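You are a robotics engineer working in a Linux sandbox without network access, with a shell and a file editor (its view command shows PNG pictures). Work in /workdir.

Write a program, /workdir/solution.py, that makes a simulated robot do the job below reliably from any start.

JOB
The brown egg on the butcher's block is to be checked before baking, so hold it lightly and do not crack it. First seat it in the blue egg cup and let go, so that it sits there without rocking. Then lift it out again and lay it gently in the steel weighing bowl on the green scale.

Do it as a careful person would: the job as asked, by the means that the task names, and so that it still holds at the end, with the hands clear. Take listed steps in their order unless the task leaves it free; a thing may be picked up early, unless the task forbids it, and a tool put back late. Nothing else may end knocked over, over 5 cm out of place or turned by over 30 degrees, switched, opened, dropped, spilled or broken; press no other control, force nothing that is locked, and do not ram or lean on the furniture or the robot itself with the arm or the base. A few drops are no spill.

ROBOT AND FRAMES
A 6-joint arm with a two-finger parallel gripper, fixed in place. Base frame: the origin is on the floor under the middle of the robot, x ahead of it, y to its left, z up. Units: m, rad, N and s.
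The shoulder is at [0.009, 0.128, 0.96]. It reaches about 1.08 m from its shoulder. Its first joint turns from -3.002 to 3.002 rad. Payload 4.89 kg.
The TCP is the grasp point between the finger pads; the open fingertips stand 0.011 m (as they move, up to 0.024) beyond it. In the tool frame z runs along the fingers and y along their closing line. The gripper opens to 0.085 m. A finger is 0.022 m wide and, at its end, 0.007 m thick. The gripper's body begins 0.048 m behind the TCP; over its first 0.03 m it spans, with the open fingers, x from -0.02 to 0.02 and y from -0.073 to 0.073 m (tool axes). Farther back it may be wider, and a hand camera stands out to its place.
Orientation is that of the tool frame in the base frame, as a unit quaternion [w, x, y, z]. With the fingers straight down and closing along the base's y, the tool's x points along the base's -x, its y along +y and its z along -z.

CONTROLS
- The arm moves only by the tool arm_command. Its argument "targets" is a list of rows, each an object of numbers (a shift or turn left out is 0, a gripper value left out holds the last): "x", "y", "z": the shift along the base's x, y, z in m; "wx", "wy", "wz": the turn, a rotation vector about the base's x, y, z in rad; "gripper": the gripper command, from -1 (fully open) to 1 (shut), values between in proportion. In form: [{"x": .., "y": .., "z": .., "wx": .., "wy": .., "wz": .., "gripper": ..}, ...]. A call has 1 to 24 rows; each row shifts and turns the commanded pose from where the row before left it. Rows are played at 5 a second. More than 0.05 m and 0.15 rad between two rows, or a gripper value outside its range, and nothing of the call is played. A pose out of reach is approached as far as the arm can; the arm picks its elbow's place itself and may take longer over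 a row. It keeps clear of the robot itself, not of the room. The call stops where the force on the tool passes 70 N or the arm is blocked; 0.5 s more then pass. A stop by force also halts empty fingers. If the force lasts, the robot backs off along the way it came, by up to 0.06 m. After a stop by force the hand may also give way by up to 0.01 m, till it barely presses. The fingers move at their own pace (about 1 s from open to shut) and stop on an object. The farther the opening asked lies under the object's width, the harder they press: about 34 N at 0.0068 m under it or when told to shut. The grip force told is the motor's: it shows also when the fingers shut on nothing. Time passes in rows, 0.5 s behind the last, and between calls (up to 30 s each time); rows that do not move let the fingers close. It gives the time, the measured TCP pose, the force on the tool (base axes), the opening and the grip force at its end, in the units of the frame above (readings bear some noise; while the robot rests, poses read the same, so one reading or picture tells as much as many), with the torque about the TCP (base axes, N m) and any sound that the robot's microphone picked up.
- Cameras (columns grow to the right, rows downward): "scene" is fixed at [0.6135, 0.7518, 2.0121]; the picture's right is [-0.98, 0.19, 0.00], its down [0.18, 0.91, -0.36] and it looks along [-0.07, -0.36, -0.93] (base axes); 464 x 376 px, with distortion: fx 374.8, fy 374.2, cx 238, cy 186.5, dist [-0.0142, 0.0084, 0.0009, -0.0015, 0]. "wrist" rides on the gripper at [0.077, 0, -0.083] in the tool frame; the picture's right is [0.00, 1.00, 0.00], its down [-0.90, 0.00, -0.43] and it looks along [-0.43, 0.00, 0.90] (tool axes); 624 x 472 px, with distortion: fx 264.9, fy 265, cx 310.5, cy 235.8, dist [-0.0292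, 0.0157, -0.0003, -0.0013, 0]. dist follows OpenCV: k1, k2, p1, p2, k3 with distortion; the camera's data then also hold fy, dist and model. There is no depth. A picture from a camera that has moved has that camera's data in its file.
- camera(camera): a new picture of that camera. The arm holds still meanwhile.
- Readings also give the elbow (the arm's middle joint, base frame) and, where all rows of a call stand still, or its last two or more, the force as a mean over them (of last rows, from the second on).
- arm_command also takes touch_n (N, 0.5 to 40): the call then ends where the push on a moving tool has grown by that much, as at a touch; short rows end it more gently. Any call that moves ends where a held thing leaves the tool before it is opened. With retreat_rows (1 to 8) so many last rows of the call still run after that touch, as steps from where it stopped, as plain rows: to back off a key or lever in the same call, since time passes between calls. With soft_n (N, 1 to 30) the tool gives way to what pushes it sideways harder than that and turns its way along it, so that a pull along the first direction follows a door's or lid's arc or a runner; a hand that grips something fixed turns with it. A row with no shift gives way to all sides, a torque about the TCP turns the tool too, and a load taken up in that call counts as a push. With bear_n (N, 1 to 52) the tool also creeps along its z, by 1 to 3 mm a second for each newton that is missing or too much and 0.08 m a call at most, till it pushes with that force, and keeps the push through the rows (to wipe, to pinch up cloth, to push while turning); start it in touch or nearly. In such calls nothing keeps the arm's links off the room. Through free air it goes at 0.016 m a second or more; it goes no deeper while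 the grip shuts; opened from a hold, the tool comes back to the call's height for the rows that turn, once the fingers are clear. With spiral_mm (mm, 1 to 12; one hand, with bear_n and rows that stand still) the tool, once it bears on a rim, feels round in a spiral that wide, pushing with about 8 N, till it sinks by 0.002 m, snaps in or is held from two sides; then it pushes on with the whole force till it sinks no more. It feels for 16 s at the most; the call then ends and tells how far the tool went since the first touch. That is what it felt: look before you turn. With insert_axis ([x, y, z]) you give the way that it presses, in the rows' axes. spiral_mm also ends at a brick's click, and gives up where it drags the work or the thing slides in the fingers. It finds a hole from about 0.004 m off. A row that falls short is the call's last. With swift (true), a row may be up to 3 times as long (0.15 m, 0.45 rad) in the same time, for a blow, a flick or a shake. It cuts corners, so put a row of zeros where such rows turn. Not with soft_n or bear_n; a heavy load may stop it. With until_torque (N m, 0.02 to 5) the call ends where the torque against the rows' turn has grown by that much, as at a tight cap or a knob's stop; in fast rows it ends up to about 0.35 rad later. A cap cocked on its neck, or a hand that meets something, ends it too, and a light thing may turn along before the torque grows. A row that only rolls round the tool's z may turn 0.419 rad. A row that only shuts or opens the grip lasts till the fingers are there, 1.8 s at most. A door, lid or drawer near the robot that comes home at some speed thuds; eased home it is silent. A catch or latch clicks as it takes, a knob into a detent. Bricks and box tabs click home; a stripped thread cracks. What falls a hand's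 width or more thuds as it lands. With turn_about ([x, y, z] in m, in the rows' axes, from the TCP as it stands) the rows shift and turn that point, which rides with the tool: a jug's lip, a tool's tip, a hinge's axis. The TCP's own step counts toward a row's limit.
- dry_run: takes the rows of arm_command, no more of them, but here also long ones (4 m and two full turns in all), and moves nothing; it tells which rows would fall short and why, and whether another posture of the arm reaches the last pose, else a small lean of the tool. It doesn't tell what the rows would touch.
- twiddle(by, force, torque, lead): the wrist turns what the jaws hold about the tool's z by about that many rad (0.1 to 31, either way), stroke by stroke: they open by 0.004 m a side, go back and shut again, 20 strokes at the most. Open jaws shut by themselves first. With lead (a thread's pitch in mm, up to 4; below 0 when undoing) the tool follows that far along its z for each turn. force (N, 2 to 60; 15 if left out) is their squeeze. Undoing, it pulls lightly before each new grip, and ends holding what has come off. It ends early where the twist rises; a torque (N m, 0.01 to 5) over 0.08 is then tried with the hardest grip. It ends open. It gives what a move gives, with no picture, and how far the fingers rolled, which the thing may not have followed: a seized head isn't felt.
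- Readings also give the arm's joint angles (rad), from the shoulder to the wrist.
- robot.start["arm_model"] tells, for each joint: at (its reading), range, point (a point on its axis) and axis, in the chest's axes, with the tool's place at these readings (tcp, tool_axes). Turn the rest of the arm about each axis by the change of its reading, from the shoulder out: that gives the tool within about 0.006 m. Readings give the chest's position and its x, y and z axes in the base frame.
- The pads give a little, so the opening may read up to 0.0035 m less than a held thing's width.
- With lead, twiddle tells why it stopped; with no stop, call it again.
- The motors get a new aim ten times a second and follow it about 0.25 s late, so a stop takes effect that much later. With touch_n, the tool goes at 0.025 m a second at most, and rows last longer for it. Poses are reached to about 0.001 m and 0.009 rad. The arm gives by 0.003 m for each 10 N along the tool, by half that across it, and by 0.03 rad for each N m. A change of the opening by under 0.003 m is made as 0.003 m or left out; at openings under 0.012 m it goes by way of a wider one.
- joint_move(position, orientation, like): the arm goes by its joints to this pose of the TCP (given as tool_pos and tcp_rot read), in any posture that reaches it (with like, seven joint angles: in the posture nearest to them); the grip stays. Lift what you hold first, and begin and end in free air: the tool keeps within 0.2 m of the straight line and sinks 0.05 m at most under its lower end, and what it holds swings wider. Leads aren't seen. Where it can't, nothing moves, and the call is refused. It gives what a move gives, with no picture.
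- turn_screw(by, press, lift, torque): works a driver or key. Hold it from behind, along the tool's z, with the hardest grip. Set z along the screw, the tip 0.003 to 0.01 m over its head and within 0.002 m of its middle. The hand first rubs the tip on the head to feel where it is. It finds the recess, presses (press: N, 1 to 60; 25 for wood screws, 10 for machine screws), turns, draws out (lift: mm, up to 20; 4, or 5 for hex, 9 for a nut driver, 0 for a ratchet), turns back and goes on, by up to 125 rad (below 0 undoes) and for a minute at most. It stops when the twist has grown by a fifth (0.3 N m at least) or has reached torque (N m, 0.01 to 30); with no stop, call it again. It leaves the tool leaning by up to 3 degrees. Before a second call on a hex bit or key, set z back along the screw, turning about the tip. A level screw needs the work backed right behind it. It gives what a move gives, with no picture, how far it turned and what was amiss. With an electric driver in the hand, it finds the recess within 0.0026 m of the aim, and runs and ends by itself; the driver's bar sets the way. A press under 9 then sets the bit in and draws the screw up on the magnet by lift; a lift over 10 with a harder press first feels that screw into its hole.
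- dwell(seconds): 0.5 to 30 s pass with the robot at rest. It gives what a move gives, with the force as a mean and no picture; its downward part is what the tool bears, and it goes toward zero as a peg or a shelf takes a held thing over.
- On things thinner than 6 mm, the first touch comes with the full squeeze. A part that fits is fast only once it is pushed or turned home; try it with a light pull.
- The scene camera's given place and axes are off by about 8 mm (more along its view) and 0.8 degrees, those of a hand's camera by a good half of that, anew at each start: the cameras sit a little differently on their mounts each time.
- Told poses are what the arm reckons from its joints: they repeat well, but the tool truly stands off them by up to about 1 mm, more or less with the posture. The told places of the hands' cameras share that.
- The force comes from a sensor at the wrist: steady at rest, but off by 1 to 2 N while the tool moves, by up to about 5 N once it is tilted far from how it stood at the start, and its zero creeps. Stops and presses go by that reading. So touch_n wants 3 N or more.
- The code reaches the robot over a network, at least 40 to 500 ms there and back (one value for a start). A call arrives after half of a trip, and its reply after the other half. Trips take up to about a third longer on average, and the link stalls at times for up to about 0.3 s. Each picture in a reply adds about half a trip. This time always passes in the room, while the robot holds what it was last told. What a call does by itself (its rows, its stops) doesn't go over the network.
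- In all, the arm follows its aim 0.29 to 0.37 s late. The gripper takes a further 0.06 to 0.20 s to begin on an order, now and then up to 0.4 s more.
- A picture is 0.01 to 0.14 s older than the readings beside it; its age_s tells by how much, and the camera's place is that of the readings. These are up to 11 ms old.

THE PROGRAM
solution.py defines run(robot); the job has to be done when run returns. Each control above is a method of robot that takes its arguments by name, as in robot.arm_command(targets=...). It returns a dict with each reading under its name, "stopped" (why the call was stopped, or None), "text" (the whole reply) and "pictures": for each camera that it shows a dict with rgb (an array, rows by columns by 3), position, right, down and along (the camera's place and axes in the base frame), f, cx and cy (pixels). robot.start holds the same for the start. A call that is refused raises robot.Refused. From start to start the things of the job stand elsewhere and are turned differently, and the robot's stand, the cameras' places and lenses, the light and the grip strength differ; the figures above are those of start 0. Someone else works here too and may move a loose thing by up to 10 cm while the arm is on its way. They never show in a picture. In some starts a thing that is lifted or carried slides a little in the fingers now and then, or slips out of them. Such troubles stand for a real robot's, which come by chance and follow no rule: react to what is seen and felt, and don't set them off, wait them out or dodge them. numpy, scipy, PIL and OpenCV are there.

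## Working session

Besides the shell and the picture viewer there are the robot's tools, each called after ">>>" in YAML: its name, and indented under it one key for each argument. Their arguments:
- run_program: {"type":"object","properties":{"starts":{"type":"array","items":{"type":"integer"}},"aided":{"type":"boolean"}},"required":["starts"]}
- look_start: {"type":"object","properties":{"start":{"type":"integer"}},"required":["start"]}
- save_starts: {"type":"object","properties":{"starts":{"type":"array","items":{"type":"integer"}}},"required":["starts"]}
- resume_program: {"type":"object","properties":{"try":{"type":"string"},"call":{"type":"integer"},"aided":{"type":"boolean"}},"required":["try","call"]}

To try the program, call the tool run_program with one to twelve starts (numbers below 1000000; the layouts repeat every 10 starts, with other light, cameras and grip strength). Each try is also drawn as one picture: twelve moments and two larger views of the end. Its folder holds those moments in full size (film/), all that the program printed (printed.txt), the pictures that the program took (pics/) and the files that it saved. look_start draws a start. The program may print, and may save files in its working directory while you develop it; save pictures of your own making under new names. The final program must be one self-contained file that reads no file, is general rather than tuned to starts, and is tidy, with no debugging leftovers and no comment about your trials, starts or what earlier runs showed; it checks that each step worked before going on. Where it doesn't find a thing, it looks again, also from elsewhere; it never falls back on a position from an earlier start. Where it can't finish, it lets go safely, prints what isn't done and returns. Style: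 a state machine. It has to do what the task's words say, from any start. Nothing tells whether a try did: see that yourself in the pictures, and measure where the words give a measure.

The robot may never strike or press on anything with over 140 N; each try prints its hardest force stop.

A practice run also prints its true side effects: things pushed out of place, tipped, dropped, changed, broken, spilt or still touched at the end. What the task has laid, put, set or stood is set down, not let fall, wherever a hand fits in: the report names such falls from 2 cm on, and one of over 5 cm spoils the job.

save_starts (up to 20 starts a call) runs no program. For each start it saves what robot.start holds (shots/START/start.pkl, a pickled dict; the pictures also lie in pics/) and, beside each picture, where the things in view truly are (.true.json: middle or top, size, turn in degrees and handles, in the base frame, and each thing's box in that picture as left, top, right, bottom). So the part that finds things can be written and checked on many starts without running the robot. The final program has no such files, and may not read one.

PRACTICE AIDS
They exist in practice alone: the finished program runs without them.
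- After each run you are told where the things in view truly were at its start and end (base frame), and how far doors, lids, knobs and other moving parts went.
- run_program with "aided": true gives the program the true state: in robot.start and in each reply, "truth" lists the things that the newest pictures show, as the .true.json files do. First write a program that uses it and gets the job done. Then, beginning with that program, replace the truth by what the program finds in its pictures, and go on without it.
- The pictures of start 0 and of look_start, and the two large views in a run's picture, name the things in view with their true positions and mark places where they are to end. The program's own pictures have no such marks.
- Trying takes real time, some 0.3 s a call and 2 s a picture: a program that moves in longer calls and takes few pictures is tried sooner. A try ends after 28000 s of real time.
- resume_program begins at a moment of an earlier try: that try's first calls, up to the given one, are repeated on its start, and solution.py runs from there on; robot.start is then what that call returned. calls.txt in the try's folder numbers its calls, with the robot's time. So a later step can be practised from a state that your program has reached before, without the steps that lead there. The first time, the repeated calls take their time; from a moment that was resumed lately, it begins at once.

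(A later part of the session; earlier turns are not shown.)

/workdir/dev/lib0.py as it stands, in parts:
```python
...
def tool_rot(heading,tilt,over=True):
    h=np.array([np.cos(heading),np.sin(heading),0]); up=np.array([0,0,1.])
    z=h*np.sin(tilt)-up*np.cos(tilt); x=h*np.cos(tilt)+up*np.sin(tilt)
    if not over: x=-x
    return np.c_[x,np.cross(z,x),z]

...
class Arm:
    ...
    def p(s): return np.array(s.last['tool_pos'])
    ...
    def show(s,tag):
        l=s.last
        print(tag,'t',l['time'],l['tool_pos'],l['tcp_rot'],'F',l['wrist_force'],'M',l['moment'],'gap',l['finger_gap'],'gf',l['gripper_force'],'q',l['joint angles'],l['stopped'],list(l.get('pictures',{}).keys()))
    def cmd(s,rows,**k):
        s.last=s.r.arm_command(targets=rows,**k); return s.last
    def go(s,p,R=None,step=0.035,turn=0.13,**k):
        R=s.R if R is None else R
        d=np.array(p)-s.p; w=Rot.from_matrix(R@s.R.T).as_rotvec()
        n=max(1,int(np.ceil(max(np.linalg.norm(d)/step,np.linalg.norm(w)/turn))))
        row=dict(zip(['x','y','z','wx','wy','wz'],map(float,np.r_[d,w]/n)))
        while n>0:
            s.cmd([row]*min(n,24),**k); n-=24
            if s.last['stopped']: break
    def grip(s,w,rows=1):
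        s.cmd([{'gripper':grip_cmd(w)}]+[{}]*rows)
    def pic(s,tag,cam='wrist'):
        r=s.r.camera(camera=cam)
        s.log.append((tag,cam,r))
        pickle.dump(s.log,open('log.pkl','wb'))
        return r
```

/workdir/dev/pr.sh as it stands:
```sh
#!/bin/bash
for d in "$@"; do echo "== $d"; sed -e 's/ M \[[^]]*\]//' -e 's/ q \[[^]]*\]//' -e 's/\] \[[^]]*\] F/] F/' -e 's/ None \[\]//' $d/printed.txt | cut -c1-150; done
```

>>> run_program:
  starts: [1,2,3,4,6,0]
  aided: true

```text
start 1: the program ran to its end; ended at 65 s after 44 calls; force stops 0; side effects: none; picture: runs/003_start1/film.png
truly, at the start (base frame, m): egg middle [0.602, 0.223, 0.948], turned -107.0 degrees; egg cup middle [0.648, 0.34, 0.944], turned 153.0 degrees; scale bowl top [0.375, 0.715, 1.14], turned 98.0 degrees
truly, at the end (base frame, m): egg middle [0.566, 0.207, 0.94], turned -49.0 degrees; egg cup middle [0.648, 0.34, 0.944], turned 153.0 degrees; scale bowl top [0.375, 0.715, 1.14], turned 98.0 degrees; steel weighing bowl middle [0.375, 0.715, 1.172], turned 98.0 degrees; processor lid middle [0.385, 0.935, 1.234], turned 70.0 degrees; group lock lever middle [0.608, 0.77, 1.2], turned to 0.3 degrees (shut 0.0, open 80.0); green kitchen scale middle [0.374, 0.715, 1.011], turned 98.0 degrees; processor bowl middle [0.378, 0.917, 1.114], turned 70.0 degrees; processor whisk middle [0.385, 0.935, 1.099], turned to 0.0 degrees (shut 0.0, open 360.0); brown-handled portafilter middle [0.708, 0.857, 1.248], turned 119.0 degrees; espresso mode dial middle [0.71, 0.744, 1.167], turned to 0.0 degrees (shut 0.0, open 120.0); food processor middle [0.385, 0.935, 0.99], turned 70.0 degrees; food processor dial middle [0.464, 0.906, 0.978], turned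 to 0.0 degrees (shut 0.0, open 120.0); clear food box lid middle [0.4, 0.485, 0.968], turned 78.0 degrees; espresso machine middle [0.67, 0.865, 1.085], turned 47.0 degrees; espresso water tank middle [0.607, 0.924, 1.076], turned 47.0 degrees
truly, parts that move: espresso mode dial turns from 0 (shut) to 120 (open) degrees: 0 at the start, 0 to 0 on the way, 0 at the end; group lock lever turns from 0 (shut) to 80 (open) degrees: 0.3 at the start, 0.3 to 0.3 on the way, 0.3 at the end; processor whisk turns from 0 (shut) to 360 (open) degrees: 0 at the start, 0 to 0 on the way, 0 at the end; food processor dial turns from 0 (shut) to 120 (open) degrees: 0 at the start, 0 to 0 on the way, 0 at the end
 0.944] 0 [0.92, 0.968]
rel t 31.5 [0.6475, 0.3397, 0.9904] [-0.001, 0.94, 0.341, -0.001] F [-0.1, 0.3, 0.5] M [-0.04, -0.01, 0.02] gap 0.0563 gf 0.0 q [0.325, 0.461, 0.0, 1.388, 1.847, 1.569, 2.77] None []
     rel egg [0.566, 0.207, 0.94] 89 [0.91, 0.97]
     rel egg cup [0.648, 0.34, 0.944] 0 [0.92, 0.968]
     up egg [0.566, 0.207, 0.94] 89 [0.91, 0.97]
     up egg cup [0.648, 0.34, 0.944] 0 [0.92, 0.968]
at2 t 38.2 [0.6482, 0.3399, 0.9908] [-0.001, 0.94, 0.341, -0.001] F [0.1, 0.0, 0.4] M [-0.01, 0.02, 0.01] gap 0.0563 gf 0.0 q [0.325, 0.463, 0.0, 1.388, 1.847, 1.569, 2.77] None []
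grip2 t 41.5 [0.6482, 0.3399, 0.9908] [-0.001, 0.939, 0.345, 0.0] F [0.1, -0.6, 0.5] M [0.09, 0.03, 0.0] gap 0.0413 gf 0.1 q [0.325, 0.463, 0.0, 1.388, 1.847, 1.569, 2.761] None []
     grip2 egg [0.566, 0.207, 0.94] 89 [0.91, 0.97]
     grip2 egg cup [0.648, 0.34, 0.944] 0 [0.92, 0.968]
lift2 t 45.2 [0.6478, 0.3398, 1.0504] [-0.001, 0.94, 0.341, 0.0] F [-0.2, -0.3, -0.6] M [0.04, -0.01, 0.0] gap 0.0413 gf 0.1 q [0.325, 0.431, 0.0, 1.278, 1.707, 1.569, 2.77] None []
     lift2 egg [0.566, 0.207, 0.94] 89 [0.91, 0.97]
     lift2 egg cup [0.648, 0.34, 0.944] 0 [0.92, 0.968]
high t 48.1 [0.5998, 0.3491, 1.2905] [-0.157, 0.76, 0.596, 0.207] F [2.4, -0.8, -0.4] M [0.12, 0.29, 0.21] gap 0.0413 gf 0.1 q [0.185, 0.157, 0.0, 1.166, 1.566, 1.101, 2.056] None []
bowl t 51.9 [0.3668, 0.7079, 1.2753] [-0.159, 0.761, 0.594, 0.204] F [2.4, -1.2, -0.5] M [0.18, 0.28, 0.22] gap 0.0413 gf 0.1 q [0.925, 0.407, 0.0, 0.937, 1.834, 1.375, 2.789] None []
     bowl egg [0.566, 0.207, 0.94] 89 [0.91, 0.97]
     bowl egg cup [0.648, 0.34, 0.944] 0 [0.92, 0.968]
down t 58.5 [0.3677, 0.7071, 1.1653] [-0.158, 0.762, 0.595, 0.2] F [2.2, -1.1, 0.0] M [0.11, 0.28, 0.19] gap 0.0413 gf 0.0 q [0.923, 0.386, 0.0, 1.248, 2.115, 1.372, 2.787] None []
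rest t 59.9 [0.3677, 0.7071, 1.1654] [-0.158, 0.762, 0.595, 0.2] F [2.5, -1.0, -0.3] M [0.12, 0.3, 0.22] gap 0.0413 gf 0.0 q [0.923, 0.386, 0.0, 1.248, 2.114, 1.372, 2.787] None []
     down egg [0.566, 0.207, 0.94] 89 [0.91, 0.97]
     down egg cup [0.648, 0.34, 0.944] 0 [0.92, 0.968]
rel t 62.1 [0.3677, 0.7071, 1.1653] [-0.158, 0.762, 0.595, 0.2] F [2.5, -1.1, 0.0] M [0.11, 0.31, 0.23] gap 0.0598 gf 0.0 q [0.923, 0.386, 0.0, 1.248, 2.114, 1.372, 2.787] None []
     rel egg [0.566, 0.207, 0.94] 89 [0.91, 0.97]
     rel egg cup [0.648, 0.34, 0.944] 0 [0.92, 0.968]
     up egg [0.566, 0.207, 0.94] 89 [0.91, 0.97]
     up egg cup [0.648, 0.34, 0.944] 0 [0.92, 0.968]

start 2: the program ran to its end; ended at 64 s after 44 calls; force stops 0; side effects: none; picture: runs/003_start2/film.png
truly, at the start (base frame, m): egg middle [0.692, 0.492, 0.948], turned -84.0 degrees; egg cup middle [0.574, 0.183, 0.944], turned 39.0 degrees; scale bowl top [0.425, 0.615, 1.14], turned 98.0 degrees; dark green cloth middle [0.42, 0.338, 0.961], its own corners [[0.483, 0.222, 0.923], [0.527, 0.434, 0.975], [0.378, 0.463, 0.943], [0.32, 0.254, 0.926]], 84% lying open; clear food box lid middle [0.45, 0.385, 0.968], turned 78.0 degrees; steel weighing bowl middle [0.425, 0.615, 1.172], turned 98.0 degrees; scale cradle middle [0.425, 0.615, 1.136], slid to 0.0 (shut -0.003, open 0.018); clear food box middle [0.45, 0.385, 0.944], turned 78.0 degrees; flapjack middle [0.434, 0.446, 0.937], turned 81.0 degrees
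truly, at the end (base frame, m): egg middle [0.404, 0.592, 1.16], turned -38.0 degrees; egg cup middle [0.573, 0.183, 0.944], turned 38.0 degrees; scale bowl top [0.425, 0.615, 1.14], turned 98.0 degrees; steel weighing bowl middle [0.425, 0.615, 1.171], turned 98.0 degrees; processor lid middle [0.435, 0.835, 1.234], turned 70.0 degrees; group lock lever middle [0.658, 0.669, 1.2], turned to 0.3 degrees (shut 0.0, open 80.0); green kitchen scale middle [0.424, 0.615, 1.011], turned 98.0 degrees; processor bowl middle [0.428, 0.817, 1.114], turned 70.0 degrees; processor whisk middle [0.435, 0.835, 1.099], turned to 0.0 degrees (shut 0.0, open 360.0); brown-handled portafilter middle [0.758, 0.757, 1.248], turned 119.0 degrees; espresso mode dial middle [0.76, 0.644, 1.167], turned to 0.0 degrees (shut 0.0, open 120.0); food processor middle [0.435, 0.835, 0.99], turned 70.0 degrees; food processor dial middle [0.514, 0.806, 0.978], turned to 0.0 degrees (shut 0.0, open 120.0); flapjack middle [0.434, 0.446, 0.937], turned 81.0 degrees; clear food box lid middle [0.45, 0.385, 0.968], turned 78.0 degrees; espresso machine middle [0.72, 0.765, 1.085], turned 47.0 degrees
truly, parts that move: scale cradle slides from -3 (shut) to 18 (open) mm: 0 at the start, 0 to 0 on the way, 0 at the end; group lock lever turns from 0 (shut) to 80 (open) degrees: 0.3 at the start, 0.3 to 0.3 on the way, 0.3 at the end; espresso mode dial turns from 0 (shut) to 120 (open) degrees: 0 at the start, 0 to 0 on the way, 0 at the end; espresso machine drip tray slides from 0 (shut) to 90 (open) mm: 0 at the start, 0 to 0 on the way, 0 at the end; processor whisk turns from 0 (shut) to 360 (open) degrees: 0 at the start, 0 to 0 on the way, 0 at the end; food processor dial turns from 0 (shut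) to 120 (open) degrees: 0 at the start, 0 to 0 on the way, 0 at the end
.0, 1.787, 1.934, 1.576, 2.721] None []
     rel egg [0.574, 0.183, 0.979] 0 [0.951, 1.008]
     rel egg cup [0.573, 0.183, 0.944] 0 [0.92, 0.968]
     up egg [0.574, 0.183, 0.979] 0 [0.951, 1.008]
     up egg cup [0.573, 0.183, 0.944] 0 [0.92, 0.968]
at2 t 39.0 [0.5737, 0.1829, 0.9913] [0.002, 0.967, 0.255, 0.0] F [0.3, 0.5, 0.3] M [-0.07, 0.06, 0.0] gap 0.0568 gf 0.1 q [0.096, 0.155, 0.0, 1.799, 1.953, 1.576, 2.721] None []
grip2 t 42.2 [0.5737, 0.1828, 0.9912] [-0.002, 0.967, 0.255, 0.0] F [0.2, 0.0, 0.3] M [-0.01, 0.05, 0.01] gap 0.042 gf 4.3 q [0.093, 0.154, 0.0, 1.799, 1.951, 1.567, 2.716] None []
     grip2 egg [0.573, 0.183, 0.979] 1 [0.95, 1.008]
     grip2 egg cup [0.573, 0.183, 0.944] 0 [0.92, 0.968]
lift2 t 45.9 [0.5737, 0.1829, 1.0515] [0.002, 0.967, 0.255, 0.001] F [-0.2, 0.0, -1.0] M [0.01, -0.02, 0.0] gap 0.042 gf 3.8 q [0.096, 0.11, 0.0, 1.689, 1.801, 1.576, 2.721] None []
     lift2 egg [0.573, 0.183, 1.04] 0 [1.011, 1.068]
     lift2 egg cup [0.573, 0.183, 0.944] 0 [0.92, 0.968]
high t 49.0 [0.5998, 0.3501, 1.2903] [-0.146, 0.794, 0.55, 0.214] F [-0.9, -1.1, -0.6] M [0.06, -0.08, 0.02] gap 0.042 gf 3.9 q [0.199, 0.133, 0.0, 1.208, 1.641, 1.134, 2.196] None []
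bowl t 52.0 [0.4179, 0.6071, 1.2743] [-0.145, 0.794, 0.55, 0.213] F [-0.9, -1.0, -0.1] M [0.06, -0.08, 0.02] gap 0.042 gf 4.4 q [0.773, 0.227, 0.0, 1.182, 1.89, 1.361, 2.756] None []
     bowl egg [0.42, 0.613, 1.263] 30 [1.224, 1.303]
     bowl egg cup [0.573, 0.183, 0.944] 0 [0.92, 0.968]
down t 57.8 [0.4174, 0.6071, 1.1764] [-0.147, 0.794, 0.55, 0.213] F [-0.3, -0.3, 2.4] M [0.0, -0.01, 0.04] gap 0.042 gf 3.9 q [0.773, 0.216, 0.0, 1.445, 2.143, 1.36, 2.756] stopped in row 15: the force on the tool changed by as much as was asked; the commanded pose now lies on the row's line, as far along as the tool got []
rest t 59.2 [0.4173, 0.6071, 1.1763] [-0.147, 0.794, 0.55, 0.213] F [-0.6, -0.3, 2.2] M [-0.02, -0.04, 0.03] gap 0.042 gf 3.9 q [0.773, 0.216, 0.0, 1.445, 2.143, 1.36, 2.756] None []
     down egg [0.419, 0.612, 1.166] 30 [1.126, 1.205]
     down egg cup [0.573, 0.183, 0.944] 0 [0.92, 0.968]
rel t 61.5 [0.4174, 0.6069, 1.1752] [-0.147, 0.794, 0.55, 0.213] F [-0.7, -1.0, 0.9] M [0.02, -0.04, 0.04] gap 0.0596 gf 0.0 q [0.773, 0.216, 0.0, 1.449, 2.147, 1.36, 2.756] None []
     rel egg [0.405, 0.589, 1.16] 96 [1.127, 1.193]
     rel egg cup [0.573, 0.183, 0.944] 0 [0.92, 0.968]
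     up egg [0.404, 0.592, 1.16] 89 [1.13, 1.19]
     up egg cup [0.573, 0.183, 0.944] 0 [0.92, 0.968]

start 3: the program ran to its end; ended at 71 s after 44 calls; force stops 0; side effects: none; picture: runs/003_start3/film.png
truly, at the start (base frame, m): egg middle [0.759, 0.323, 0.948], turned -155.0 degrees; egg cup middle [0.684, 0.419, 0.944], turned 78.0 degrees; scale bowl top [0.475, 0.715, 1.14], turned 98.0 degrees; dark green cloth middle [0.47, 0.439, 0.961], its own corners [[0.533, 0.322, 0.923], [0.576, 0.534, 0.975], [0.428, 0.564, 0.943], [0.37, 0.354, 0.926]], 84% lying open; clear food box lid middle [0.5, 0.485, 0.968], turned 78.0 degrees
truly, at the end (base frame, m): egg middle [0.467, 0.689, 1.16], turned 155.0 degrees; egg cup middle [0.683, 0.42, 0.944], turned 78.0 degrees; scale bowl top [0.475, 0.715, 1.14], turned 98.0 degrees; steel weighing bowl middle [0.475, 0.715, 1.171], turned 98.0 degrees; processor lid middle [0.485, 0.935, 1.234], turned 70.0 degrees; group lock lever middle [0.708, 0.77, 1.2], turned to 0.3 degrees (shut 0.0, open 80.0); processor bowl middle [0.478, 0.917, 1.114], turned 70.0 degrees; processor whisk middle [0.485, 0.935, 1.099], turned to 0.0 degrees (shut 0.0, open 360.0); brown-handled portafilter middle [0.808, 0.858, 1.248], turned 119.0 degrees; espresso mode dial middle [0.81, 0.744, 1.167], turned to 0.0 degrees (shut 0.0, open 120.0); food processor middle [0.485, 0.935, 0.99], turned 70.0 degrees; flapjack middle [0.484, 0.546, 0.937], turned 81.0 degrees; clear food box lid middle [0.5, 0.485, 0.968], turned 78.0 degrees; espresso machine middle [0.77, 0.865, 1.085], turned 47.0 degrees; espresso water tank middle [0.707, 0.924, 1.076], turned 47.0 degrees; flapjack middle [0.539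, 0.534, 0.937], turned 78.0 degrees
truly, parts that move: espresso mode dial turns from 0 (shut) to 120 (open) degrees: 0 at the start, 0 to 0 on the way, 0 at the end; group lock lever turns from 0 (shut) to 80 (open) degrees: 0.3 at the start, 0.3 to 0.3 on the way, 0.3 at the end; espresso machine drip tray slides from 0 (shut) to 90 (open) mm: 0 at the start, 0 to 0 on the way, 0 at the end; processor whisk turns from 0 (shut) to 360 (open) degrees: 0 at the start, 0 to 0 on the way, 0 at the end
 [0.414, 0.634, 0.0, 1.089, 1.726, 1.576, 2.786] None []
     rel egg [0.684, 0.419, 0.98] 1 [0.951, 1.008]
     rel egg cup [0.684, 0.419, 0.944] 0 [0.92, 0.968]
     up egg [0.684, 0.419, 0.98] 1 [0.951, 1.008]
     up egg cup [0.684, 0.419, 0.944] 0 [0.92, 0.968]
at2 t 42.2 [0.6837, 0.4198, 0.9914] [0.0, 0.926, 0.376, -0.001] F [0.4, 0.3, 0.6] M [-0.05, 0.07, 0.0] gap 0.056 gf 0.1 q [0.414, 0.641, 0.0, 1.101, 1.74, 1.571, 2.784] None []
grip2 t 46.1 [0.6837, 0.4198, 0.9915] [0.0, 0.928, 0.372, -0.001] F [0.0, 0.3, -0.1] M [-0.01, 0.06, 0.01] gap 0.0428 gf 18.0 q [0.414, 0.641, 0.0, 1.101, 1.74, 1.571, 2.793] None []
     grip2 egg [0.683, 0.42, 0.979] 1 [0.95, 1.009]
     grip2 egg cup [0.683, 0.42, 0.944] 0 [0.92, 0.968]
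lift2 t 50.4 [0.6837, 0.4196, 1.0515] [0.0, 0.927, 0.376, -0.001] F [0.0, -0.1, -1.3] M [0.01, 0.0, 0.01] gap 0.0428 gf 18.4 q [0.414, 0.623, 0.0, 0.977, 1.599, 1.571, 2.784] None []
     lift2 egg [0.683, 0.42, 1.04] 1 [1.01, 1.069]
     lift2 egg cup [0.683, 0.42, 0.944] 0 [0.92, 0.968]
high t 53.6 [0.6, 0.3497, 1.2897] [-0.152, 0.792, 0.551, 0.216] F [0.5, 0.6, 0.0] M [-0.09, 0.05, -0.02] gap 0.042 gf 16.9 q [0.194, 0.133, 0.0, 1.213, 1.641, 1.119, 2.187] None []
bowl t 57.1 [0.467, 0.7078, 1.2756] [-0.147, 0.791, 0.555, 0.211] F [0.5, 0.2, 0.1] M [-0.07, 0.05, 0.01] gap 0.042 gf 16.9 q [0.826, 0.552, 0.0, 0.716, 1.754, 1.379, 2.793] None []
     bowl egg [0.469, 0.713, 1.265] 32 [1.227, 1.303]
     bowl egg cup [0.683, 0.42, 0.944] 0 [0.92, 0.968]
down t 63.6 [0.4687, 0.707, 1.1763] [-0.15, 0.793, 0.55, 0.214] F [0.5, 0.6, 1.7] M [-0.03, -0.01, 0.01] gap 0.042 gf 17.0 q [0.824, 0.499, 0.0, 1.059, 2.054, 1.377, 2.801] stopped in row 15: the force on the tool changed by as much as was asked; the commanded pose now lies on the row's line, as far along as the tool got []
rest t 65.2 [0.4686, 0.7069, 1.1762] [-0.15, 0.793, 0.55, 0.214] F [0.6, 0.8, 2.1] M [-0.08, 0.05, 0.02] gap 0.042 gf 16.6 q [0.824, 0.499, 0.0, 1.061, 2.056, 1.377, 2.801] None []
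     down egg [0.47, 0.712, 1.166] 32 [1.128, 1.204]
     down egg cup [0.683, 0.42, 0.944] 0 [0.92, 0.968]
rel t 67.8 [0.4684, 0.7069, 1.1754] [-0.15, 0.793, 0.55, 0.214] F [0.6, 0.9, 0.8] M [-0.16, 0.09, 0.01] gap 0.0605 gf 0.1 q [0.824, 0.499, 0.0, 1.063, 2.058, 1.377, 2.801] None []
     rel egg [0.467, 0.689, 1.16] 93 [1.129, 1.19]
     rel egg cup [0.683, 0.42, 0.944] 0 [0.92, 0.968]
     up egg [0.467, 0.689, 1.16] 93 [1.129, 1.19]
     up egg cup [0.683, 0.42, 0.944] 0 [0.92, 0.968]

start 4: the program ran to its end; ended at 64 s after 44 calls; force stops 0; side effects: none; picture: runs/003_start4/film.png
truly, at the start (base frame, m): egg middle [0.696, 0.301, 0.948], turned -15.0 degrees; egg cup middle [0.745, 0.421, 0.944], turned 82.0 degrees; scale bowl top [0.475, 0.665, 1.14], turned 98.0 degrees; dark green cloth middle [0.47, 0.389, 0.961], its own corners [[0.533, 0.272, 0.923], [0.576, 0.484, 0.975], [0.428, 0.514, 0.943], [0.37, 0.304, 0.926]], 84% lying open
truly, at the end (base frame, m): egg middle [0.447, 0.644, 1.159], turned -72.0 degrees; egg cup middle [0.745, 0.421, 0.944], turned 81.0 degrees; scale bowl top [0.475, 0.665, 1.14], turned 98.0 degrees; steel weighing bowl middle [0.475, 0.665, 1.171], turned 98.0 degrees; processor lid middle [0.485, 0.885, 1.234], turned 70.0 degrees; group lock lever middle [0.708, 0.72, 1.2], turned to 0.3 degrees (shut 0.0, open 80.0); green kitchen scale middle [0.474, 0.665, 1.011], turned 98.0 degrees; processor bowl middle [0.478, 0.867, 1.114], turned 70.0 degrees; processor whisk middle [0.485, 0.885, 1.099], turned to 0.0 degrees (shut 0.0, open 360.0); food processor middle [0.485, 0.885, 0.99], turned 70.0 degrees; food processor dial middle [0.564, 0.856, 0.978], turned to 0.0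 degrees (shut 0.0, open 120.0); flapjack middle [0.484, 0.496, 0.937], turned 81.0 degrees; clear food box lid middle [0.5, 0.435, 0.968], turned 78.0 degrees; espresso machine middle [0.77, 0.815, 1.085], turned 47.0 degrees; flapjack middle [0.539, 0.484, 0.937], turned 78.0 degrees; clear food box middle [0.5, 0.435, 0.944], turned 78.0 degrees
truly, parts that move: processor whisk turns from 0 (shut) to 360 (open) degrees: 0 at the start, 0 to 0 on the way, 0 at the end; food processor dial turns from 0 (shut) to 120 (open) degrees: 0 at the start, 0 to 0 on the way, 0 at the end; group lock lever turns from 0 (shut) to 80 (open) degrees: 0.3 at the start, 0.3 to 0.3 on the way, 0.3 at the end
 0.843, 1.632, 1.574, 2.8] None []
     rel egg [0.746, 0.421, 0.979] 1 [0.95, 1.008]
     rel egg cup [0.746, 0.421, 0.944] 0 [0.92, 0.968]
     up egg [0.746, 0.421, 0.979] 1 [0.95, 1.008]
     up egg cup [0.746, 0.421, 0.944] 0 [0.92, 0.968]
at2 t 39.4 [0.7451, 0.4203, 0.9923] [-0.002, 0.936, 0.351, 0.004] F [-0.2, -0.2, 0.0] M [0.04, -0.04, -0.02] gap 0.056 gf 0.0 q [0.382, 0.782, 0.0, 0.86, 1.649, 1.566, 2.806] None []
grip2 t 43.0 [0.7451, 0.4205, 0.9921] [0.001, 0.936, 0.351, 0.003] F [0.4, 0.1, 2.2] M [0.05, 0.08, -0.01] gap 0.042 gf 20.9 q [0.384, 0.784, 0.0, 0.859, 1.649, 1.573, 2.808] None []
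     grip2 egg [0.745, 0.421, 0.979] 1 [0.95, 1.008]
     grip2 egg cup [0.745, 0.421, 0.944] 0 [0.92, 0.969]
lift2 t 46.5 [0.7448, 0.4207, 1.0514] [-0.003, 0.935, 0.355, -0.001] F [0.2, 0.5, -1.3] M [-0.09, 0.01, -0.01] gap 0.042 gf 21.5 q [0.382, 0.791, 0.0, 0.689, 1.48, 1.566, 2.798] None []
     lift2 egg [0.745, 0.421, 1.039] 1 [1.009, 1.068]
     lift2 egg cup [0.745, 0.421, 0.944] 0 [0.92, 0.968]
high t 49.4 [0.6001, 0.3489, 1.2901] [-0.142, 0.8, 0.542, 0.215] F [0.0, 0.5, -1.3] M [-0.02, -0.07, -0.01] gap 0.042 gf 20.4 q [0.201, 0.127, 0.0, 1.216, 1.656, 1.145, 2.218] None []
bowl t 52.5 [0.4679, 0.658, 1.2754] [-0.144, 0.8, 0.541, 0.215] F [-0.1, -0.3, -0.7] M [0.03, -0.07, -0.01] gap 0.042 gf 20.0 q [0.778, 0.415, 0.0, 0.925, 1.829, 1.372, 2.78] None []
     bowl egg [0.47, 0.665, 1.264] 29 [1.224, 1.304]
     bowl egg cup [0.745, 0.421, 0.944] 0 [0.92, 0.968]
down t 58.2 [0.4677, 0.6566, 1.177] [-0.144, 0.8, 0.541, 0.215] F [0.4, 0.4, 1.2] M [0.03, -0.05, 0.02] gap 0.042 gf 20.7 q [0.777, 0.386, 0.0, 1.222, 2.094, 1.37, 2.78] stopped in row 15: the force on the tool changed by as much as was asked; the commanded pose now lies on the row's line, as far along as the tool got []
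rest t 59.5 [0.4677, 0.6565, 1.1769] [-0.144, 0.8, 0.541, 0.215] F [0.3, 0.5, 1.2] M [0.01, -0.06, 0.02] gap 0.042 gf 20.4 q [0.777, 0.386, 0.0, 1.222, 2.094, 1.37, 2.78] None []
     down egg [0.47, 0.663, 1.166] 29 [1.126, 1.206]
     down egg cup [0.745, 0.421, 0.944] 0 [0.92, 0.968]
rel t 61.6 [0.468, 0.6564, 1.1767] [-0.148, 0.801, 0.54, 0.212] F [0.0, 0.1, -0.5] M [0.07, -0.07, 0.0] gap 0.0605 gf 0.0 q [0.775, 0.387, 0.0, 1.218, 2.089, 1.363, 2.782] None []
     rel egg [0.447, 0.643, 1.16] 103 [1.126, 1.193]
     rel egg cup [0.745, 0.421, 0.944] 0 [0.92, 0.968]
     up egg [0.447, 0.644, 1.159] 101 [1.128, 1.191]
     up egg cup [0.745, 0.421, 0.944] 0 [0.92, 0.968]

start 6: the program ran to its end; ended at 60 s after 44 calls; force stops 0; side effects: none; picture: runs/003_start6/film.png
truly, at the start (base frame, m): egg middle [0.741, 0.29, 0.948], turned -38.0 degrees; egg cup middle [0.549, 0.013, 0.944], turned 62.0 degrees; scale bowl top [0.475, 0.665, 1.14], turned 98.0 degrees
truly, at the end (base frame, m): egg middle [0.462, 0.64, 1.159], turned -15.0 degrees; egg cup middle [0.549, 0.012, 0.944], turned 62.0 degrees; scale bowl top [0.475, 0.665, 1.14], turned 98.0 degrees; steel weighing bowl middle [0.475, 0.665, 1.171], turned 98.0 degrees; processor lid middle [0.485, 0.885, 1.234], turned 70.0 degrees; group lock lever middle [0.708, 0.72, 1.2], turned to 0.3 degrees (shut 0.0, open 80.0); green kitchen scale middle [0.474, 0.665, 1.011], turned 98.0 degrees; processor bowl middle [0.478, 0.867, 1.114], turned 70.0 degrees; processor whisk middle [0.485, 0.885, 1.099], turned to 0.0 degrees (shut 0.0, open 360.0); food processor middle [0.485, 0.885, 0.99], turned 70.0 degrees; food processor dial middle [0.564, 0.856, 0.978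], turned to 0.0 degrees (shut 0.0, open 120.0); flapjack middle [0.484, 0.496, 0.937], turned 81.0 degrees; clear food box lid middle [0.5, 0.435, 0.968], turned 78.0 degrees; espresso machine middle [0.77, 0.815, 1.085], turned 47.0 degrees; espresso water tank middle [0.707, 0.874, 1.076], turned 47.0 degrees; flapjack middle [0.539, 0.484, 0.937], turned 78.0 degrees
truly, parts that move: group lock lever turns from 0 (shut) to 80 (open) degrees: 0.3 at the start, 0.3 to 0.3 on the way, 0.3 at the end; processor whisk turns from 0 (shut) to 360 (open) degrees: 0 at the start, 0 to 0 on the way, 0 at the end; food processor dial turns from 0 (shut) to 120 (open) degrees: 0 at the start, 0 to 0 on the way, 0 at the end
.936, 1.95, 1.567, 2.688] None []
     rel egg [0.549, 0.013, 0.98] 1 [0.951, 1.008]
     rel egg cup [0.549, 0.012, 0.944] 0 [0.92, 0.968]
     up egg [0.549, 0.013, 0.98] 1 [0.951, 1.008]
     up egg cup [0.549, 0.012, 0.944] 0 [0.92, 0.968]
at2 t 35.5 [0.5484, 0.0126, 0.9915] [0.003, 0.995, 0.1, 0.001] F [-0.1, 0.1, 0.6] M [-0.01, 0.0, 0.02] gap 0.0564 gf 0.1 q [-0.25, 0.019, 0.0, 1.95, 1.97, 1.574, 2.69] None []
grip2 t 38.8 [0.5484, 0.0126, 0.9915] [0.002, 0.995, 0.1, 0.001] F [-0.1, 0.0, 0.7] M [0.01, -0.01, 0.02] gap 0.0417 gf 29.7 q [-0.251, 0.017, 0.0, 1.95, 1.97, 1.574, 2.69] None []
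     grip2 egg [0.549, 0.012, 0.98] 1 [0.951, 1.008]
     grip2 egg cup [0.549, 0.012, 0.944] 0 [0.92, 0.968]
lift2 t 42.3 [0.5486, 0.0127, 1.0521] [-0.001, 0.995, 0.1, -0.004] F [-0.2, -0.1, -0.6] M [0.01, -0.02, 0.0] gap 0.0417 gf 30.0 q [-0.251, -0.023, 0.0, 1.826, 1.796, 1.573, 2.69] None []
     lift2 egg [0.549, 0.012, 1.04] 0 [1.011, 1.069]
     lift2 egg cup [0.549, 0.012, 0.944] 0 [0.92, 0.968]
high t 45.8 [0.6005, 0.3504, 1.2897] [-0.143, 0.799, 0.543, 0.217] F [-0.2, -0.5, -1.2] M [0.09, -0.08, 0.05] gap 0.0417 gf 29.9 q [0.202, 0.129, 0.0, 1.22, 1.663, 1.143, 2.22] None []
bowl t 48.9 [0.468, 0.6581, 1.2757] [-0.145, 0.799, 0.541, 0.217] F [-0.1, -0.4, -1.1] M [0.09, -0.06, 0.05] gap 0.0417 gf 29.5 q [0.778, 0.412, 0.0, 0.932, 1.836, 1.37, 2.78] None []
     bowl egg [0.471, 0.664, 1.266] 31 [1.227, 1.304]
     bowl egg cup [0.549, 0.012, 0.944] 0 [0.92, 0.968]
down t 54.5 [0.4687, 0.6571, 1.1762] [-0.147, 0.8, 0.541, 0.213] F [-0.1, 0.1, 1.0] M [0.04, -0.07, 0.04] gap 0.0417 gf 30.2 q [0.775, 0.389, 0.0, 1.218, 2.091, 1.365, 2.78] stopped in row 15: the force on the tool changed by as much as was asked; the commanded pose now lies on the row's line, as far along as the tool got []
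rest t 55.8 [0.4687, 0.657, 1.1762] [-0.147, 0.8, 0.541, 0.213] F [-0.1, 0.1, 0.7] M [0.05, -0.08, 0.04] gap 0.0417 gf 30.0 q [0.775, 0.389, 0.0, 1.218, 2.091, 1.365, 2.78] None []
     down egg [0.471, 0.663, 1.166] 30 [1.128, 1.204]
     down egg cup [0.549, 0.012, 0.944] 0 [0.92, 0.968]
rel t 57.7 [0.4686, 0.6571, 1.176] [-0.143, 0.801, 0.542, 0.212] F [-0.1, -0.2, -0.3] M [0.03, -0.05, 0.05] gap 0.0604 gf 0.1 q [0.778, 0.391, 0.0, 1.213, 2.084, 1.374, 2.779] None []
     rel egg [0.46, 0.641, 1.161] 94 [1.13, 1.192]
     rel egg cup [0.549, 0.012, 0.944] 0 [0.92, 0.968]
     up egg [0.462, 0.64, 1.159] 98 [1.127, 1.191]
     up egg cup [0.549, 0.012, 0.944] 0 [0.92, 0.968]

start 0: the program ran to its end; ended at 68 s after 44 calls; force stops 0; side effects: none; picture: runs/003_start0/film.png
truly, at the start (base frame, m): egg middle [0.939, 0.489, 0.948], turned -144.0 degrees; egg cup middle [0.655, 0.414, 0.944], turned 136.0 degrees; scale bowl top [0.425, 0.715, 1.14], turned 98.0 degrees; dark green cloth middle [0.42, 0.439, 0.961], its own corners [[0.483, 0.322, 0.923], [0.526, 0.534, 0.975], [0.378, 0.564, 0.943], [0.32, 0.354, 0.926]], 84% lying open
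truly, at the end (base frame, m): egg middle [0.391, 0.694, 1.16], turned -12.0 degrees; egg cup middle [0.655, 0.414, 0.944], turned 136.0 degrees; scale bowl top [0.425, 0.715, 1.14], turned 98.0 degrees; steel weighing bowl middle [0.425, 0.715, 1.171], turned 98.0 degrees; processor lid middle [0.435, 0.935, 1.234], turned 70.0 degrees; group lock lever middle [0.658, 0.77, 1.2], turned to 0.3 degrees (shut 0.0, open 80.0); processor bowl middle [0.428, 0.917, 1.114], turned 70.0 degrees; processor whisk middle [0.435, 0.935, 1.099], turned to 0.0 degrees (shut 0.0, open 360.0); brown-handled portafilter middle [0.758, 0.857, 1.248], turned 119.0 degrees; espresso mode dial middle [0.76, 0.744, 1.167], turned to 0.0 degrees (shut 0.0, open 120.0); food processor middle [0.435, 0.935, 0.99], turned 70.0 degrees; flapjack middle [0.434, 0.546, 0.937], turned 81.0 degrees; clear food box lid middle [0.45, 0.485, 0.968], turned 78.0 degrees; espresso machine middle [0.72, 0.865, 1.085], turned 47.0 degrees; espresso water tank middle [0.657, 0.924, 1.076], turned 47.0 degrees; flapjack middle [0.489, 0.534, 0.937], turned 78.0 degrees
truly, parts that move: espresso mode dial turns from 0 (shut) to 120 (open) degrees: 0 at the start, 0 to 0 on the way, 0 at the end; espresso machine drip tray slides from 0 (shut) to 90 (open) mm: 0 at the start, 0 to 0 on the way, 0 at the end; group lock lever turns from 0 (shut) to 80 (open) degrees: 0.3 at the start, 0.3 to 0.3 on the way, 0.3 at the end; processor whisk turns from 0 (shut) to 360 (open) degrees: 0 at the start, 0 to 0 on the way, 0 at the end
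42, 2.756] None []
     rel egg [0.655, 0.414, 0.98] 1 [0.951, 1.008]
     rel egg cup [0.655, 0.414, 0.944] 0 [0.92, 0.968]
     up egg [0.655, 0.414, 0.98] 1 [0.951, 1.008]
     up egg cup [0.655, 0.414, 0.944] 0 [0.92, 0.968]
at2 t 41.4 [0.6549, 0.4139, 0.9916] [-0.004, 0.924, 0.382, 0.0] F [0.2, 0.2, 0.2] M [-0.05, 0.0, 0.01] gap 0.0563 gf 0.1 q [0.419, 0.569, 0.0, 1.218, 1.789, 1.564, 2.777] None []
grip2 t 45.1 [0.6549, 0.4139, 0.9914] [-0.004, 0.924, 0.382, 0.0] F [0.6, 0.1, 0.3] M [-0.02, 0.05, 0.01] gap 0.0427 gf 19.3 q [0.419, 0.569, 0.0, 1.218, 1.789, 1.564, 2.777] None []
     grip2 egg [0.655, 0.414, 0.98] 1 [0.951, 1.009]
     grip2 egg cup [0.655, 0.414, 0.944] 0 [0.92, 0.968]
lift2 t 48.9 [0.6548, 0.4136, 1.0515] [0.002, 0.924, 0.382, 0.002] F [-0.6, 0.2, -0.9] M [-0.01, -0.1, 0.0] gap 0.0427 gf 19.1 q [0.422, 0.546, 0.0, 1.101, 1.651, 1.576, 2.782] None []
     lift2 egg [0.655, 0.413, 1.04] 2 [1.011, 1.069]
     lift2 egg cup [0.655, 0.414, 0.944] 0 [0.92, 0.968]
high t 51.8 [0.5996, 0.3503, 1.2904] [-0.156, 0.779, 0.572, 0.204] F [-2.1, 1.0, 1.8] M [-0.24, -0.19, -0.16] gap 0.0427 gf 19.0 q [0.192, 0.152, 0.0, 1.175, 1.583, 1.115, 2.126] None []
bowl t 55.6 [0.4179, 0.7071, 1.2745] [-0.153, 0.776, 0.575, 0.21] F [-2.0, 0.9, 2.6] M [-0.29, -0.18, -0.15] gap 0.0427 gf 18.6 q [0.873, 0.468, 0.0, 0.852, 1.812, 1.377, 2.787] None []
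     bowl egg [0.42, 0.713, 1.264] 29 [1.229, 1.3]
     bowl egg cup [0.655, 0.414, 0.944] 0 [0.92, 0.968]
down t 61.4 [0.4181, 0.7064, 1.1768] [-0.153, 0.776, 0.574, 0.211] F [-1.8, 1.1, 4.8] M [-0.22, -0.19, -0.12] gap 0.0427 gf 19.2 q [0.871, 0.435, 0.0, 1.154, 2.082, 1.377, 2.787] stopped in row 15: the force on the tool changed by as much as was asked; the commanded pose now lies on the row's line, as far along as the tool got []
rest t 62.8 [0.4181, 0.7064, 1.1767] [-0.153, 0.776, 0.574, 0.211] F [-1.5, 1.1, 4.6] M [-0.22, -0.16, -0.1] gap 0.0427 gf 19.1 q [0.871, 0.435, 0.0, 1.154, 2.08, 1.377, 2.787] None []
     down egg [0.42, 0.712, 1.166] 32 [1.13, 1.202]
     down egg cup [0.655, 0.414, 0.944] 0 [0.92, 0.968]
rel t 65.1 [0.4182, 0.7063, 1.1767] [-0.156, 0.777, 0.574, 0.208] F [-1.5, 1.2, 2.6] M [-0.26, -0.12, -0.09] gap 0.0598 gf 0.1 q [0.869, 0.435, 0.0, 1.152, 2.075, 1.368, 2.789] None []
     rel egg [0.403, 0.693, 1.161] 89 [1.133, 1.188]
     rel egg cup [0.655, 0.414, 0.944] 0 [0.92, 0.968]
     up egg [0.391, 0.694, 1.161] 96 [1.128, 1.194]
     up egg cup [0.655, 0.414, 0.944] 0 [0.92, 0.968]
```

```bash
cd /workdir/runs; for s in 1 2 3 4 6 0; do ../dev/pr.sh 003_start$s | grep -v "egg cup" | grep -E "^(==|W|grip |lift |down|at )| (grip|lift|down) egg" | head -9 | cut -c1-110; done
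```

```text
== 003_start1
W 0.041 0 0.946
at t 12.4 [0.6018, 0.2237, 0.9678] F [0.1, -0.1, 0.4] gap 0.0623 gf 0.0
grip t 15.8 [0.6018, 0.2236, 0.9679] F [0.2, -0.2, 0.3] gap 0.0416 gf 1.2
     grip egg [0.602, 0.224, 0.948] 0 [0.92, 0.977]
lift t 19.4 [0.6017, 0.2231, 1.0227] F [-0.2, -0.6, -0.6] gap 0.0413 gf 0.1
     lift egg [0.565, 0.207, 0.941] 91 [0.912, 0.971]
down t 27.9 [0.6475, 0.3397, 0.9904] F [-0.2, -0.1, 1.1] gap 0.0413 gf 0.2 stopped in row 15: the force on the
     down egg [0.566, 0.207, 0.94] 89 [0.91, 0.97]
== 003_start2
W 0.04 0 0.946
at t 13.4 [0.6924, 0.4918, 0.9682] F [-0.2, 0.0, 0.1] gap 0.0624 gf 0.1
grip t 16.9 [0.6924, 0.4918, 0.9682] F [-0.1, 0.0, 0.3] gap 0.0416 gf 2.3
     grip egg [0.692, 0.492, 0.948] 0 [0.92, 0.977]
lift t 20.6 [0.6917, 0.4917, 1.0229] F [0.1, -0.1, -1.1] gap 0.0416 gf 2.1
     lift egg [0.691, 0.492, 1.003] 0 [0.974, 1.031]
down t 29.0 [0.5738, 0.1827, 0.9988] F [0.2, 0.0, 0.4] gap 0.0416 gf 2.1 stopped in row 6: the force on the to
     down egg [0.574, 0.183, 0.979] 0 [0.951, 1.008]
== 003_start3
W 0.039 0 0.948
at t 13.9 [0.7585, 0.3224, 0.9699] F [0.3, 0.7, 0.0] gap 0.0625 gf 0.1
grip t 18.4 [0.7586, 0.3225, 0.97] F [0.0, 0.4, -0.2] gap 0.0405 gf 18.4
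     grip egg [0.759, 0.323, 0.948] 0 [0.92, 0.977]
lift t 22.7 [0.7597, 0.3235, 1.0249] F [-0.3, 0.0, -0.8] gap 0.0405 gf 18.1
     lift egg [0.76, 0.324, 1.004] 0 [0.975, 1.032]
down t 30.4 [0.6839, 0.419, 1.0009] F [0.4, 0.2, 0.3] gap 0.0405 gf 18.7 stopped in row 6: the force on the to
     down egg [0.684, 0.419, 0.98] 0 [0.951, 1.008]
== 003_start4
W 0.037 0 0.946
at t 12.4 [0.6959, 0.3008, 0.9683] F [0.4, 0.1, -0.1] gap 0.0624 gf 0.0
grip t 20.4 [0.696, 0.3009, 0.9684] F [0.5, 0.1, 0.4] gap 0.0404 gf 5.9
     grip egg [0.696, 0.301, 0.948] 1 [0.919, 0.978]
lift t 23.8 [0.6958, 0.3007, 1.0227] F [0.2, 0.2, -1.5] gap 0.0404 gf 6.1
     lift egg [0.696, 0.3, 1.003] 1 [0.974, 1.032]
down t 30.2 [0.745, 0.4209, 0.9989] F [0.7, 0.1, 0.8] gap 0.0404 gf 5.9 stopped in row 7: the force on the too
     down egg [0.746, 0.421, 0.979] 1 [0.95, 1.008]
== 003_start6
W 0.03 0 0.946
at t 12.0 [0.741, 0.2897, 0.9681] F [-0.4, 0.0, 0.6] gap 0.0624 gf 0.1
grip t 15.6 [0.741, 0.2897, 0.9682] F [-0.3, -0.1, 0.7] gap 0.0411 gf 30.1
     grip egg [0.741, 0.29, 0.948] 0 [0.92, 0.977]
lift t 19.1 [0.7408, 0.2899, 1.0228] F [-0.1, 0.0, -0.9] gap 0.0411 gf 29.3
     lift egg [0.741, 0.29, 1.003] 0 [0.974, 1.032]
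down t 26.6 [0.5486, 0.0129, 0.9996] F [-0.2, 0.0, 0.9] gap 0.0411 gf 30.1 stopped in row 6: the force on the 
     down egg [0.549, 0.013, 0.98] 1 [0.951, 1.009]
== 003_start0
W 0.04 32 0.944
at t 14.1 [0.9353, 0.4864, 0.9681] F [-1.8, 1.2, 2.0] gap 0.0623 gf 0.1
grip t 18.1 [0.9353, 0.4864, 0.9681] F [-2.0, 1.1, 2.2] gap 0.042 gf 18.8
     grip egg [0.939, 0.489, 0.948] 0 [0.92, 0.977]
lift t 21.9 [0.9353, 0.4859, 1.0232] F [-1.7, 0.8, 0.9] gap 0.042 gf 19.1
     lift egg [0.939, 0.488, 1.004] 1 [0.975, 1.032]
down t 30.3 [0.6513, 0.4107, 0.9993] F [-2.1, 1.6, 2.5] gap 0.042 gf 19.0 stopped in row 7: the force on the t
     down egg [0.655, 0.414, 0.98] 1 [0.951, 1.009]
```

```bash
cd /workdir/dev; cat > exp3.py <<'EOF'

def run(robot):
    import sys
    sys.stdout=open('out.txt','w',buffering=1)
    a=Arm(robot)
    T={t['name']:t for t in robot.start['truth']}
    egg=np.array(T['egg']['centre']); cup=np.array(T['egg cup']['centre']); bowl=np.array(T['scale bowl']['top'])
    az=lambda p: np.arctan2(p[1],p[0]-.06)
    D=np.radians
    def tr(tag,near=None):
        r=a.pic(tag)
        for t in r['truth']:
            if t['name']=='egg': print('    ',tag,t)
    def exact(p,R,**k):
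        a.go(p,R,**k); a.go(p,R)
    a.go([0.55,0.25,1.30],tool_rot(D(120),0))
    a.go([0.60,0.25,1.20],tool_rot(D(40),D(0)))
    R=tool_rot(az(egg)+D(10),0)
    g=np.r_[egg[:2],0.960]
    a.go(g-R[:,2]*0.08,R); a.grip(0.062)
    exact(g,R,step=0.015); a.show('at')
    a.grip(0.048,1); a.grip(0.0395,3); a.show('grip')
    a.go(g+[0,0,0.06],R,step=0.01); a.cmd([{}]*3); a.show('lift')
    R=tool_rot(az(cup)+D(10),0)
    c=np.r_[cup[:2],0.960]
    exact(c+[0,0,0.06],R,step=0.025); a.show('over')
    a.go(c+[0,0,0.037],R,step=0.01)
    a.go(c+[0,0,0.028],R,step=0.001,touch_n=3); a.show('down')
    a.grip(0.052,3); a.show('rel'); tr('rel')
    exact(np.r_[cup[:2],0.994],R)
    for w in np.arange(0.0430,0.0364,-0.0005):
        a.grip(0.048,2); o=a.last['finger_gap']
        a.grip(w,0); s='%.4f from %.4f: %.4f %5.1f'%(w,o,a.last['finger_gap'],a.last['gripper_force'])
        for i in range(2):
            a.last=robot.dwell(seconds=1.0); s+=' | %.4f %5.1f'%(a.last['finger_gap'],a.last['gripper_force'])
        print(s)
    print('small steps')
    a.grip(0.048,2)
    for w in np.arange(0.0445,0.0364,-0.001):
        a.grip(w,2); print('%.4f: %.4f %5.1f'%(w,a.last['finger_gap'],a.last['gripper_force']))
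    print('back off')
    for w in np.arange(0.0385,0.0446,0.001):
        a.grip(w,2); print('%.4f: %.4f %5.1f'%(w,a.last['finger_gap'],a.last['gripper_force']))
    tr('end')
    if round(egg[0]*1000)==696:
        a.grip(0.0,3); a.show('shut'); print(a.last['text']); a.last=robot.dwell(seconds=3); tr('shut')
        a.grip(0.06,3)
        a.go(a.p+[0,0,0.06],R,step=0.01); tr('up')
    elif round(egg[0]*1000)==759:
        a.grip(0.039,3); a.go(a.p+[0,0,0.06],R,step=0.01); a.go([0.65,0.2,1.15],R); a.grip(0.06,6); print(a.last['text']); tr('dropped')
    else:
        a.grip(0.06,3); a.go(a.p+[0,0,0.06],R,step=0.01); tr('up')
EOF
cat lib0.py exp3.py > ../solution.py
```

```text
(no output)
```

>>> run_program:
  starts: [2,3,4]
  aided: true

```text
start 2: the program ran to its end; ended at 167 s after 95 calls; force stops 0; side effects: none; picture: runs/004_start2/film.png
truly, at the start (base frame, m): egg middle [0.692, 0.492, 0.948], turned -84.0 degrees; egg cup middle [0.574, 0.183, 0.944], turned 39.0 degrees; scale bowl top [0.425, 0.615, 1.14], turned 98.0 degrees; dark green cloth middle [0.42, 0.338, 0.961], its own corners [[0.483, 0.222, 0.923], [0.527, 0.434, 0.975], [0.378, 0.463, 0.943], [0.32, 0.254, 0.926]], 84% lying open; clear food box lid middle [0.45, 0.385, 0.968], turned 78.0 degrees; steel weighing bowl middle [0.425, 0.615, 1.172], turned 98.0 degrees; scale cradle middle [0.425, 0.615, 1.136], slid to 0.0 (shut -0.003, open 0.018); clear food box middle [0.45, 0.385, 0.944], turned 78.0 degrees; flapjack middle [0.434, 0.446, 0.937], turned 81.0 degrees
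truly, at the end (base frame, m): egg middle [0.573, 0.182, 0.979], turned -102.0 degrees; egg cup middle [0.573, 0.183, 0.944], turned 37.0 degrees; scale bowl top [0.425, 0.615, 1.14], turned 98.0 degrees; flapjack middle [0.466, 0.324, 0.937], turned 75.0 degrees; dark green cloth middle [0.42, 0.338, 0.961], its own corners [[0.483, 0.222, 0.923], [0.527, 0.434, 0.975], [0.378, 0.463, 0.943], [0.32, 0.254, 0.926]], 84% lying open; flapjack middle [0.477, 0.379, 0.937], turned 81.0 degrees; clear food box lid middle [0.45, 0.385, 0.968], turned 78.0 degrees; egg cup middle [0.81, 0.17, 0.944], turned 90.0 degrees; clear food box middle [0.45, 0.385, 0.944], turned 78.0 degrees; flapjack middle [0.489, 0.434, 0.937], turned 78.0 degrees; flapjack middle [0.434, 0.446, 0.937], turned 81.0 degrees
truly, parts that move: scale cradle slides from -3 (shut) to 18 (open) mm: 0 at the start, 0 to 0 on the way, 0 at the end; group lock lever turns from 0 (shut) to 80 (open) degrees: 0.3 at the start, 0.3 to 0.3 on the way, 0.3 at the end; espresso mode dial turns from 0 (shut) to 120 (open) degrees: 0 at the start, 0 to 0 on the way, 0 at the end; espresso machine drip tray slides from 0 (shut) to 90 (open) mm: 0 at the start, 0 to 0 on the way, 0 at the end

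start 3: the program ran to its end; ended at 168 s after 97 calls; force stops 0; side effects: hen egg broken; spilled 29 ml or g; hen egg was dropped, not set down; something was spilt; egg was let fall 6111 cm into its place; picture: runs/004_start3/film.png
truly, at the start (base frame, m): egg middle [0.759, 0.323, 0.948], turned -155.0 degrees; egg cup middle [0.684, 0.419, 0.944], turned 78.0 degrees; scale bowl top [0.475, 0.715, 1.14], turned 98.0 degrees; dark green cloth middle [0.47, 0.439, 0.961], its own corners [[0.533, 0.322, 0.923], [0.576, 0.534, 0.975], [0.428, 0.564, 0.943], [0.37, 0.354, 0.926]], 84% lying open; clear food box lid middle [0.5, 0.485, 0.968], turned 78.0 degrees
truly, at the end (base frame, m): egg cup middle [0.683, 0.42, 0.944], turned 78.0 degrees; scale bowl top [0.475, 0.715, 1.14], turned 98.0 degrees; egg cup middle [0.9, 0.219, 0.944], turned 90.0 degrees; flapjack middle [0.516, 0.425, 0.937], turned 75.0 degrees; dark green cloth middle [0.47, 0.439, 0.961], its own corners [[0.533, 0.322, 0.923], [0.576, 0.534, 0.975], [0.428, 0.564, 0.943], [0.37, 0.354, 0.926]], 84% lying open; clear food box lid middle [0.5, 0.485, 0.968], turned 78.0 degrees; flapjack middle [0.527, 0.479, 0.937], turned 81.0 degrees; clear food box middle [0.5, 0.485, 0.944], turned 78.0 degrees; flapjack middle [0.539, 0.534, 0.937], turned 78.0 degrees; flapjack middle [0.484, 0.546, 0.937], turned 81.0 degrees
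truly, parts that move: espresso mode dial turns from 0 (shut) to 120 (open) degrees: 0 at the start, 0 to 0 on the way, 0 at the end; scale cradle slides from -3 (shut) to 18 (open) mm: 0 at the start, 0 to 0 on the way, 0 at the end; group lock lever turns from 0 (shut) to 80 (open) degrees: 0.3 at the start, 0.3 to 0.3 on the way, 0.3 at the end; espresso machine drip tray slides from 0 (shut) to 90 (open) mm: 0 at the start, 0 to 0 on the way, 0 at the end

start 4: the program ran to its end; ended at 171 s after 98 calls; force stops 0; side effects: none; picture: runs/004_start4/film.png
truly, at the start (base frame, m): egg middle [0.696, 0.301, 0.948], turned -15.0 degrees; egg cup middle [0.745, 0.421, 0.944], turned 82.0 degrees; scale bowl top [0.475, 0.665, 1.14], turned 98.0 degrees; dark green cloth middle [0.47, 0.389, 0.961], its own corners [[0.533, 0.272, 0.923], [0.576, 0.484, 0.975], [0.428, 0.514, 0.943], [0.37, 0.304, 0.926]], 84% lying open
truly, at the end (base frame, m): egg middle [0.745, 0.421, 0.979], turned -8.0 degrees; egg cup middle [0.745, 0.421, 0.944], turned 81.0 degrees; scale bowl top [0.475, 0.665, 1.14], turned 98.0 degrees; flapjack middle [0.539, 0.484, 0.937], turned 78.0 degrees; flapjack middle [0.527, 0.429, 0.937], turned 81.0 degrees; clear food box lid middle [0.5, 0.435, 0.968], turned 78.0 degrees; flapjack middle [0.516, 0.375, 0.937], turned 75.0 degrees; clear food box middle [0.5, 0.435, 0.944], turned 78.0 degrees; dark green cloth middle [0.47, 0.389, 0.961], its own corners [[0.533, 0.272, 0.923], [0.576, 0.484, 0.975], [0.428, 0.514, 0.943], [0.37, 0.304, 0.926]], 84% lying open; flapjack middle [0.484, 0.496, 0.937], turned 81.0 degrees; green kitchen scale middle [0.474, 0.665, 1.011], turned 98.0 degrees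; steel weighing bowl middle [0.475, 0.665, 1.172], turned 98.0 degrees; espresso machine middle [0.77, 0.815, 1.085], turned 47.0 degrees
truly, parts that move: espresso machine drip tray slides from 0 (shut) to 90 (open) mm: 0 at the start, 0 to 0 on the way, 0 at the end
```

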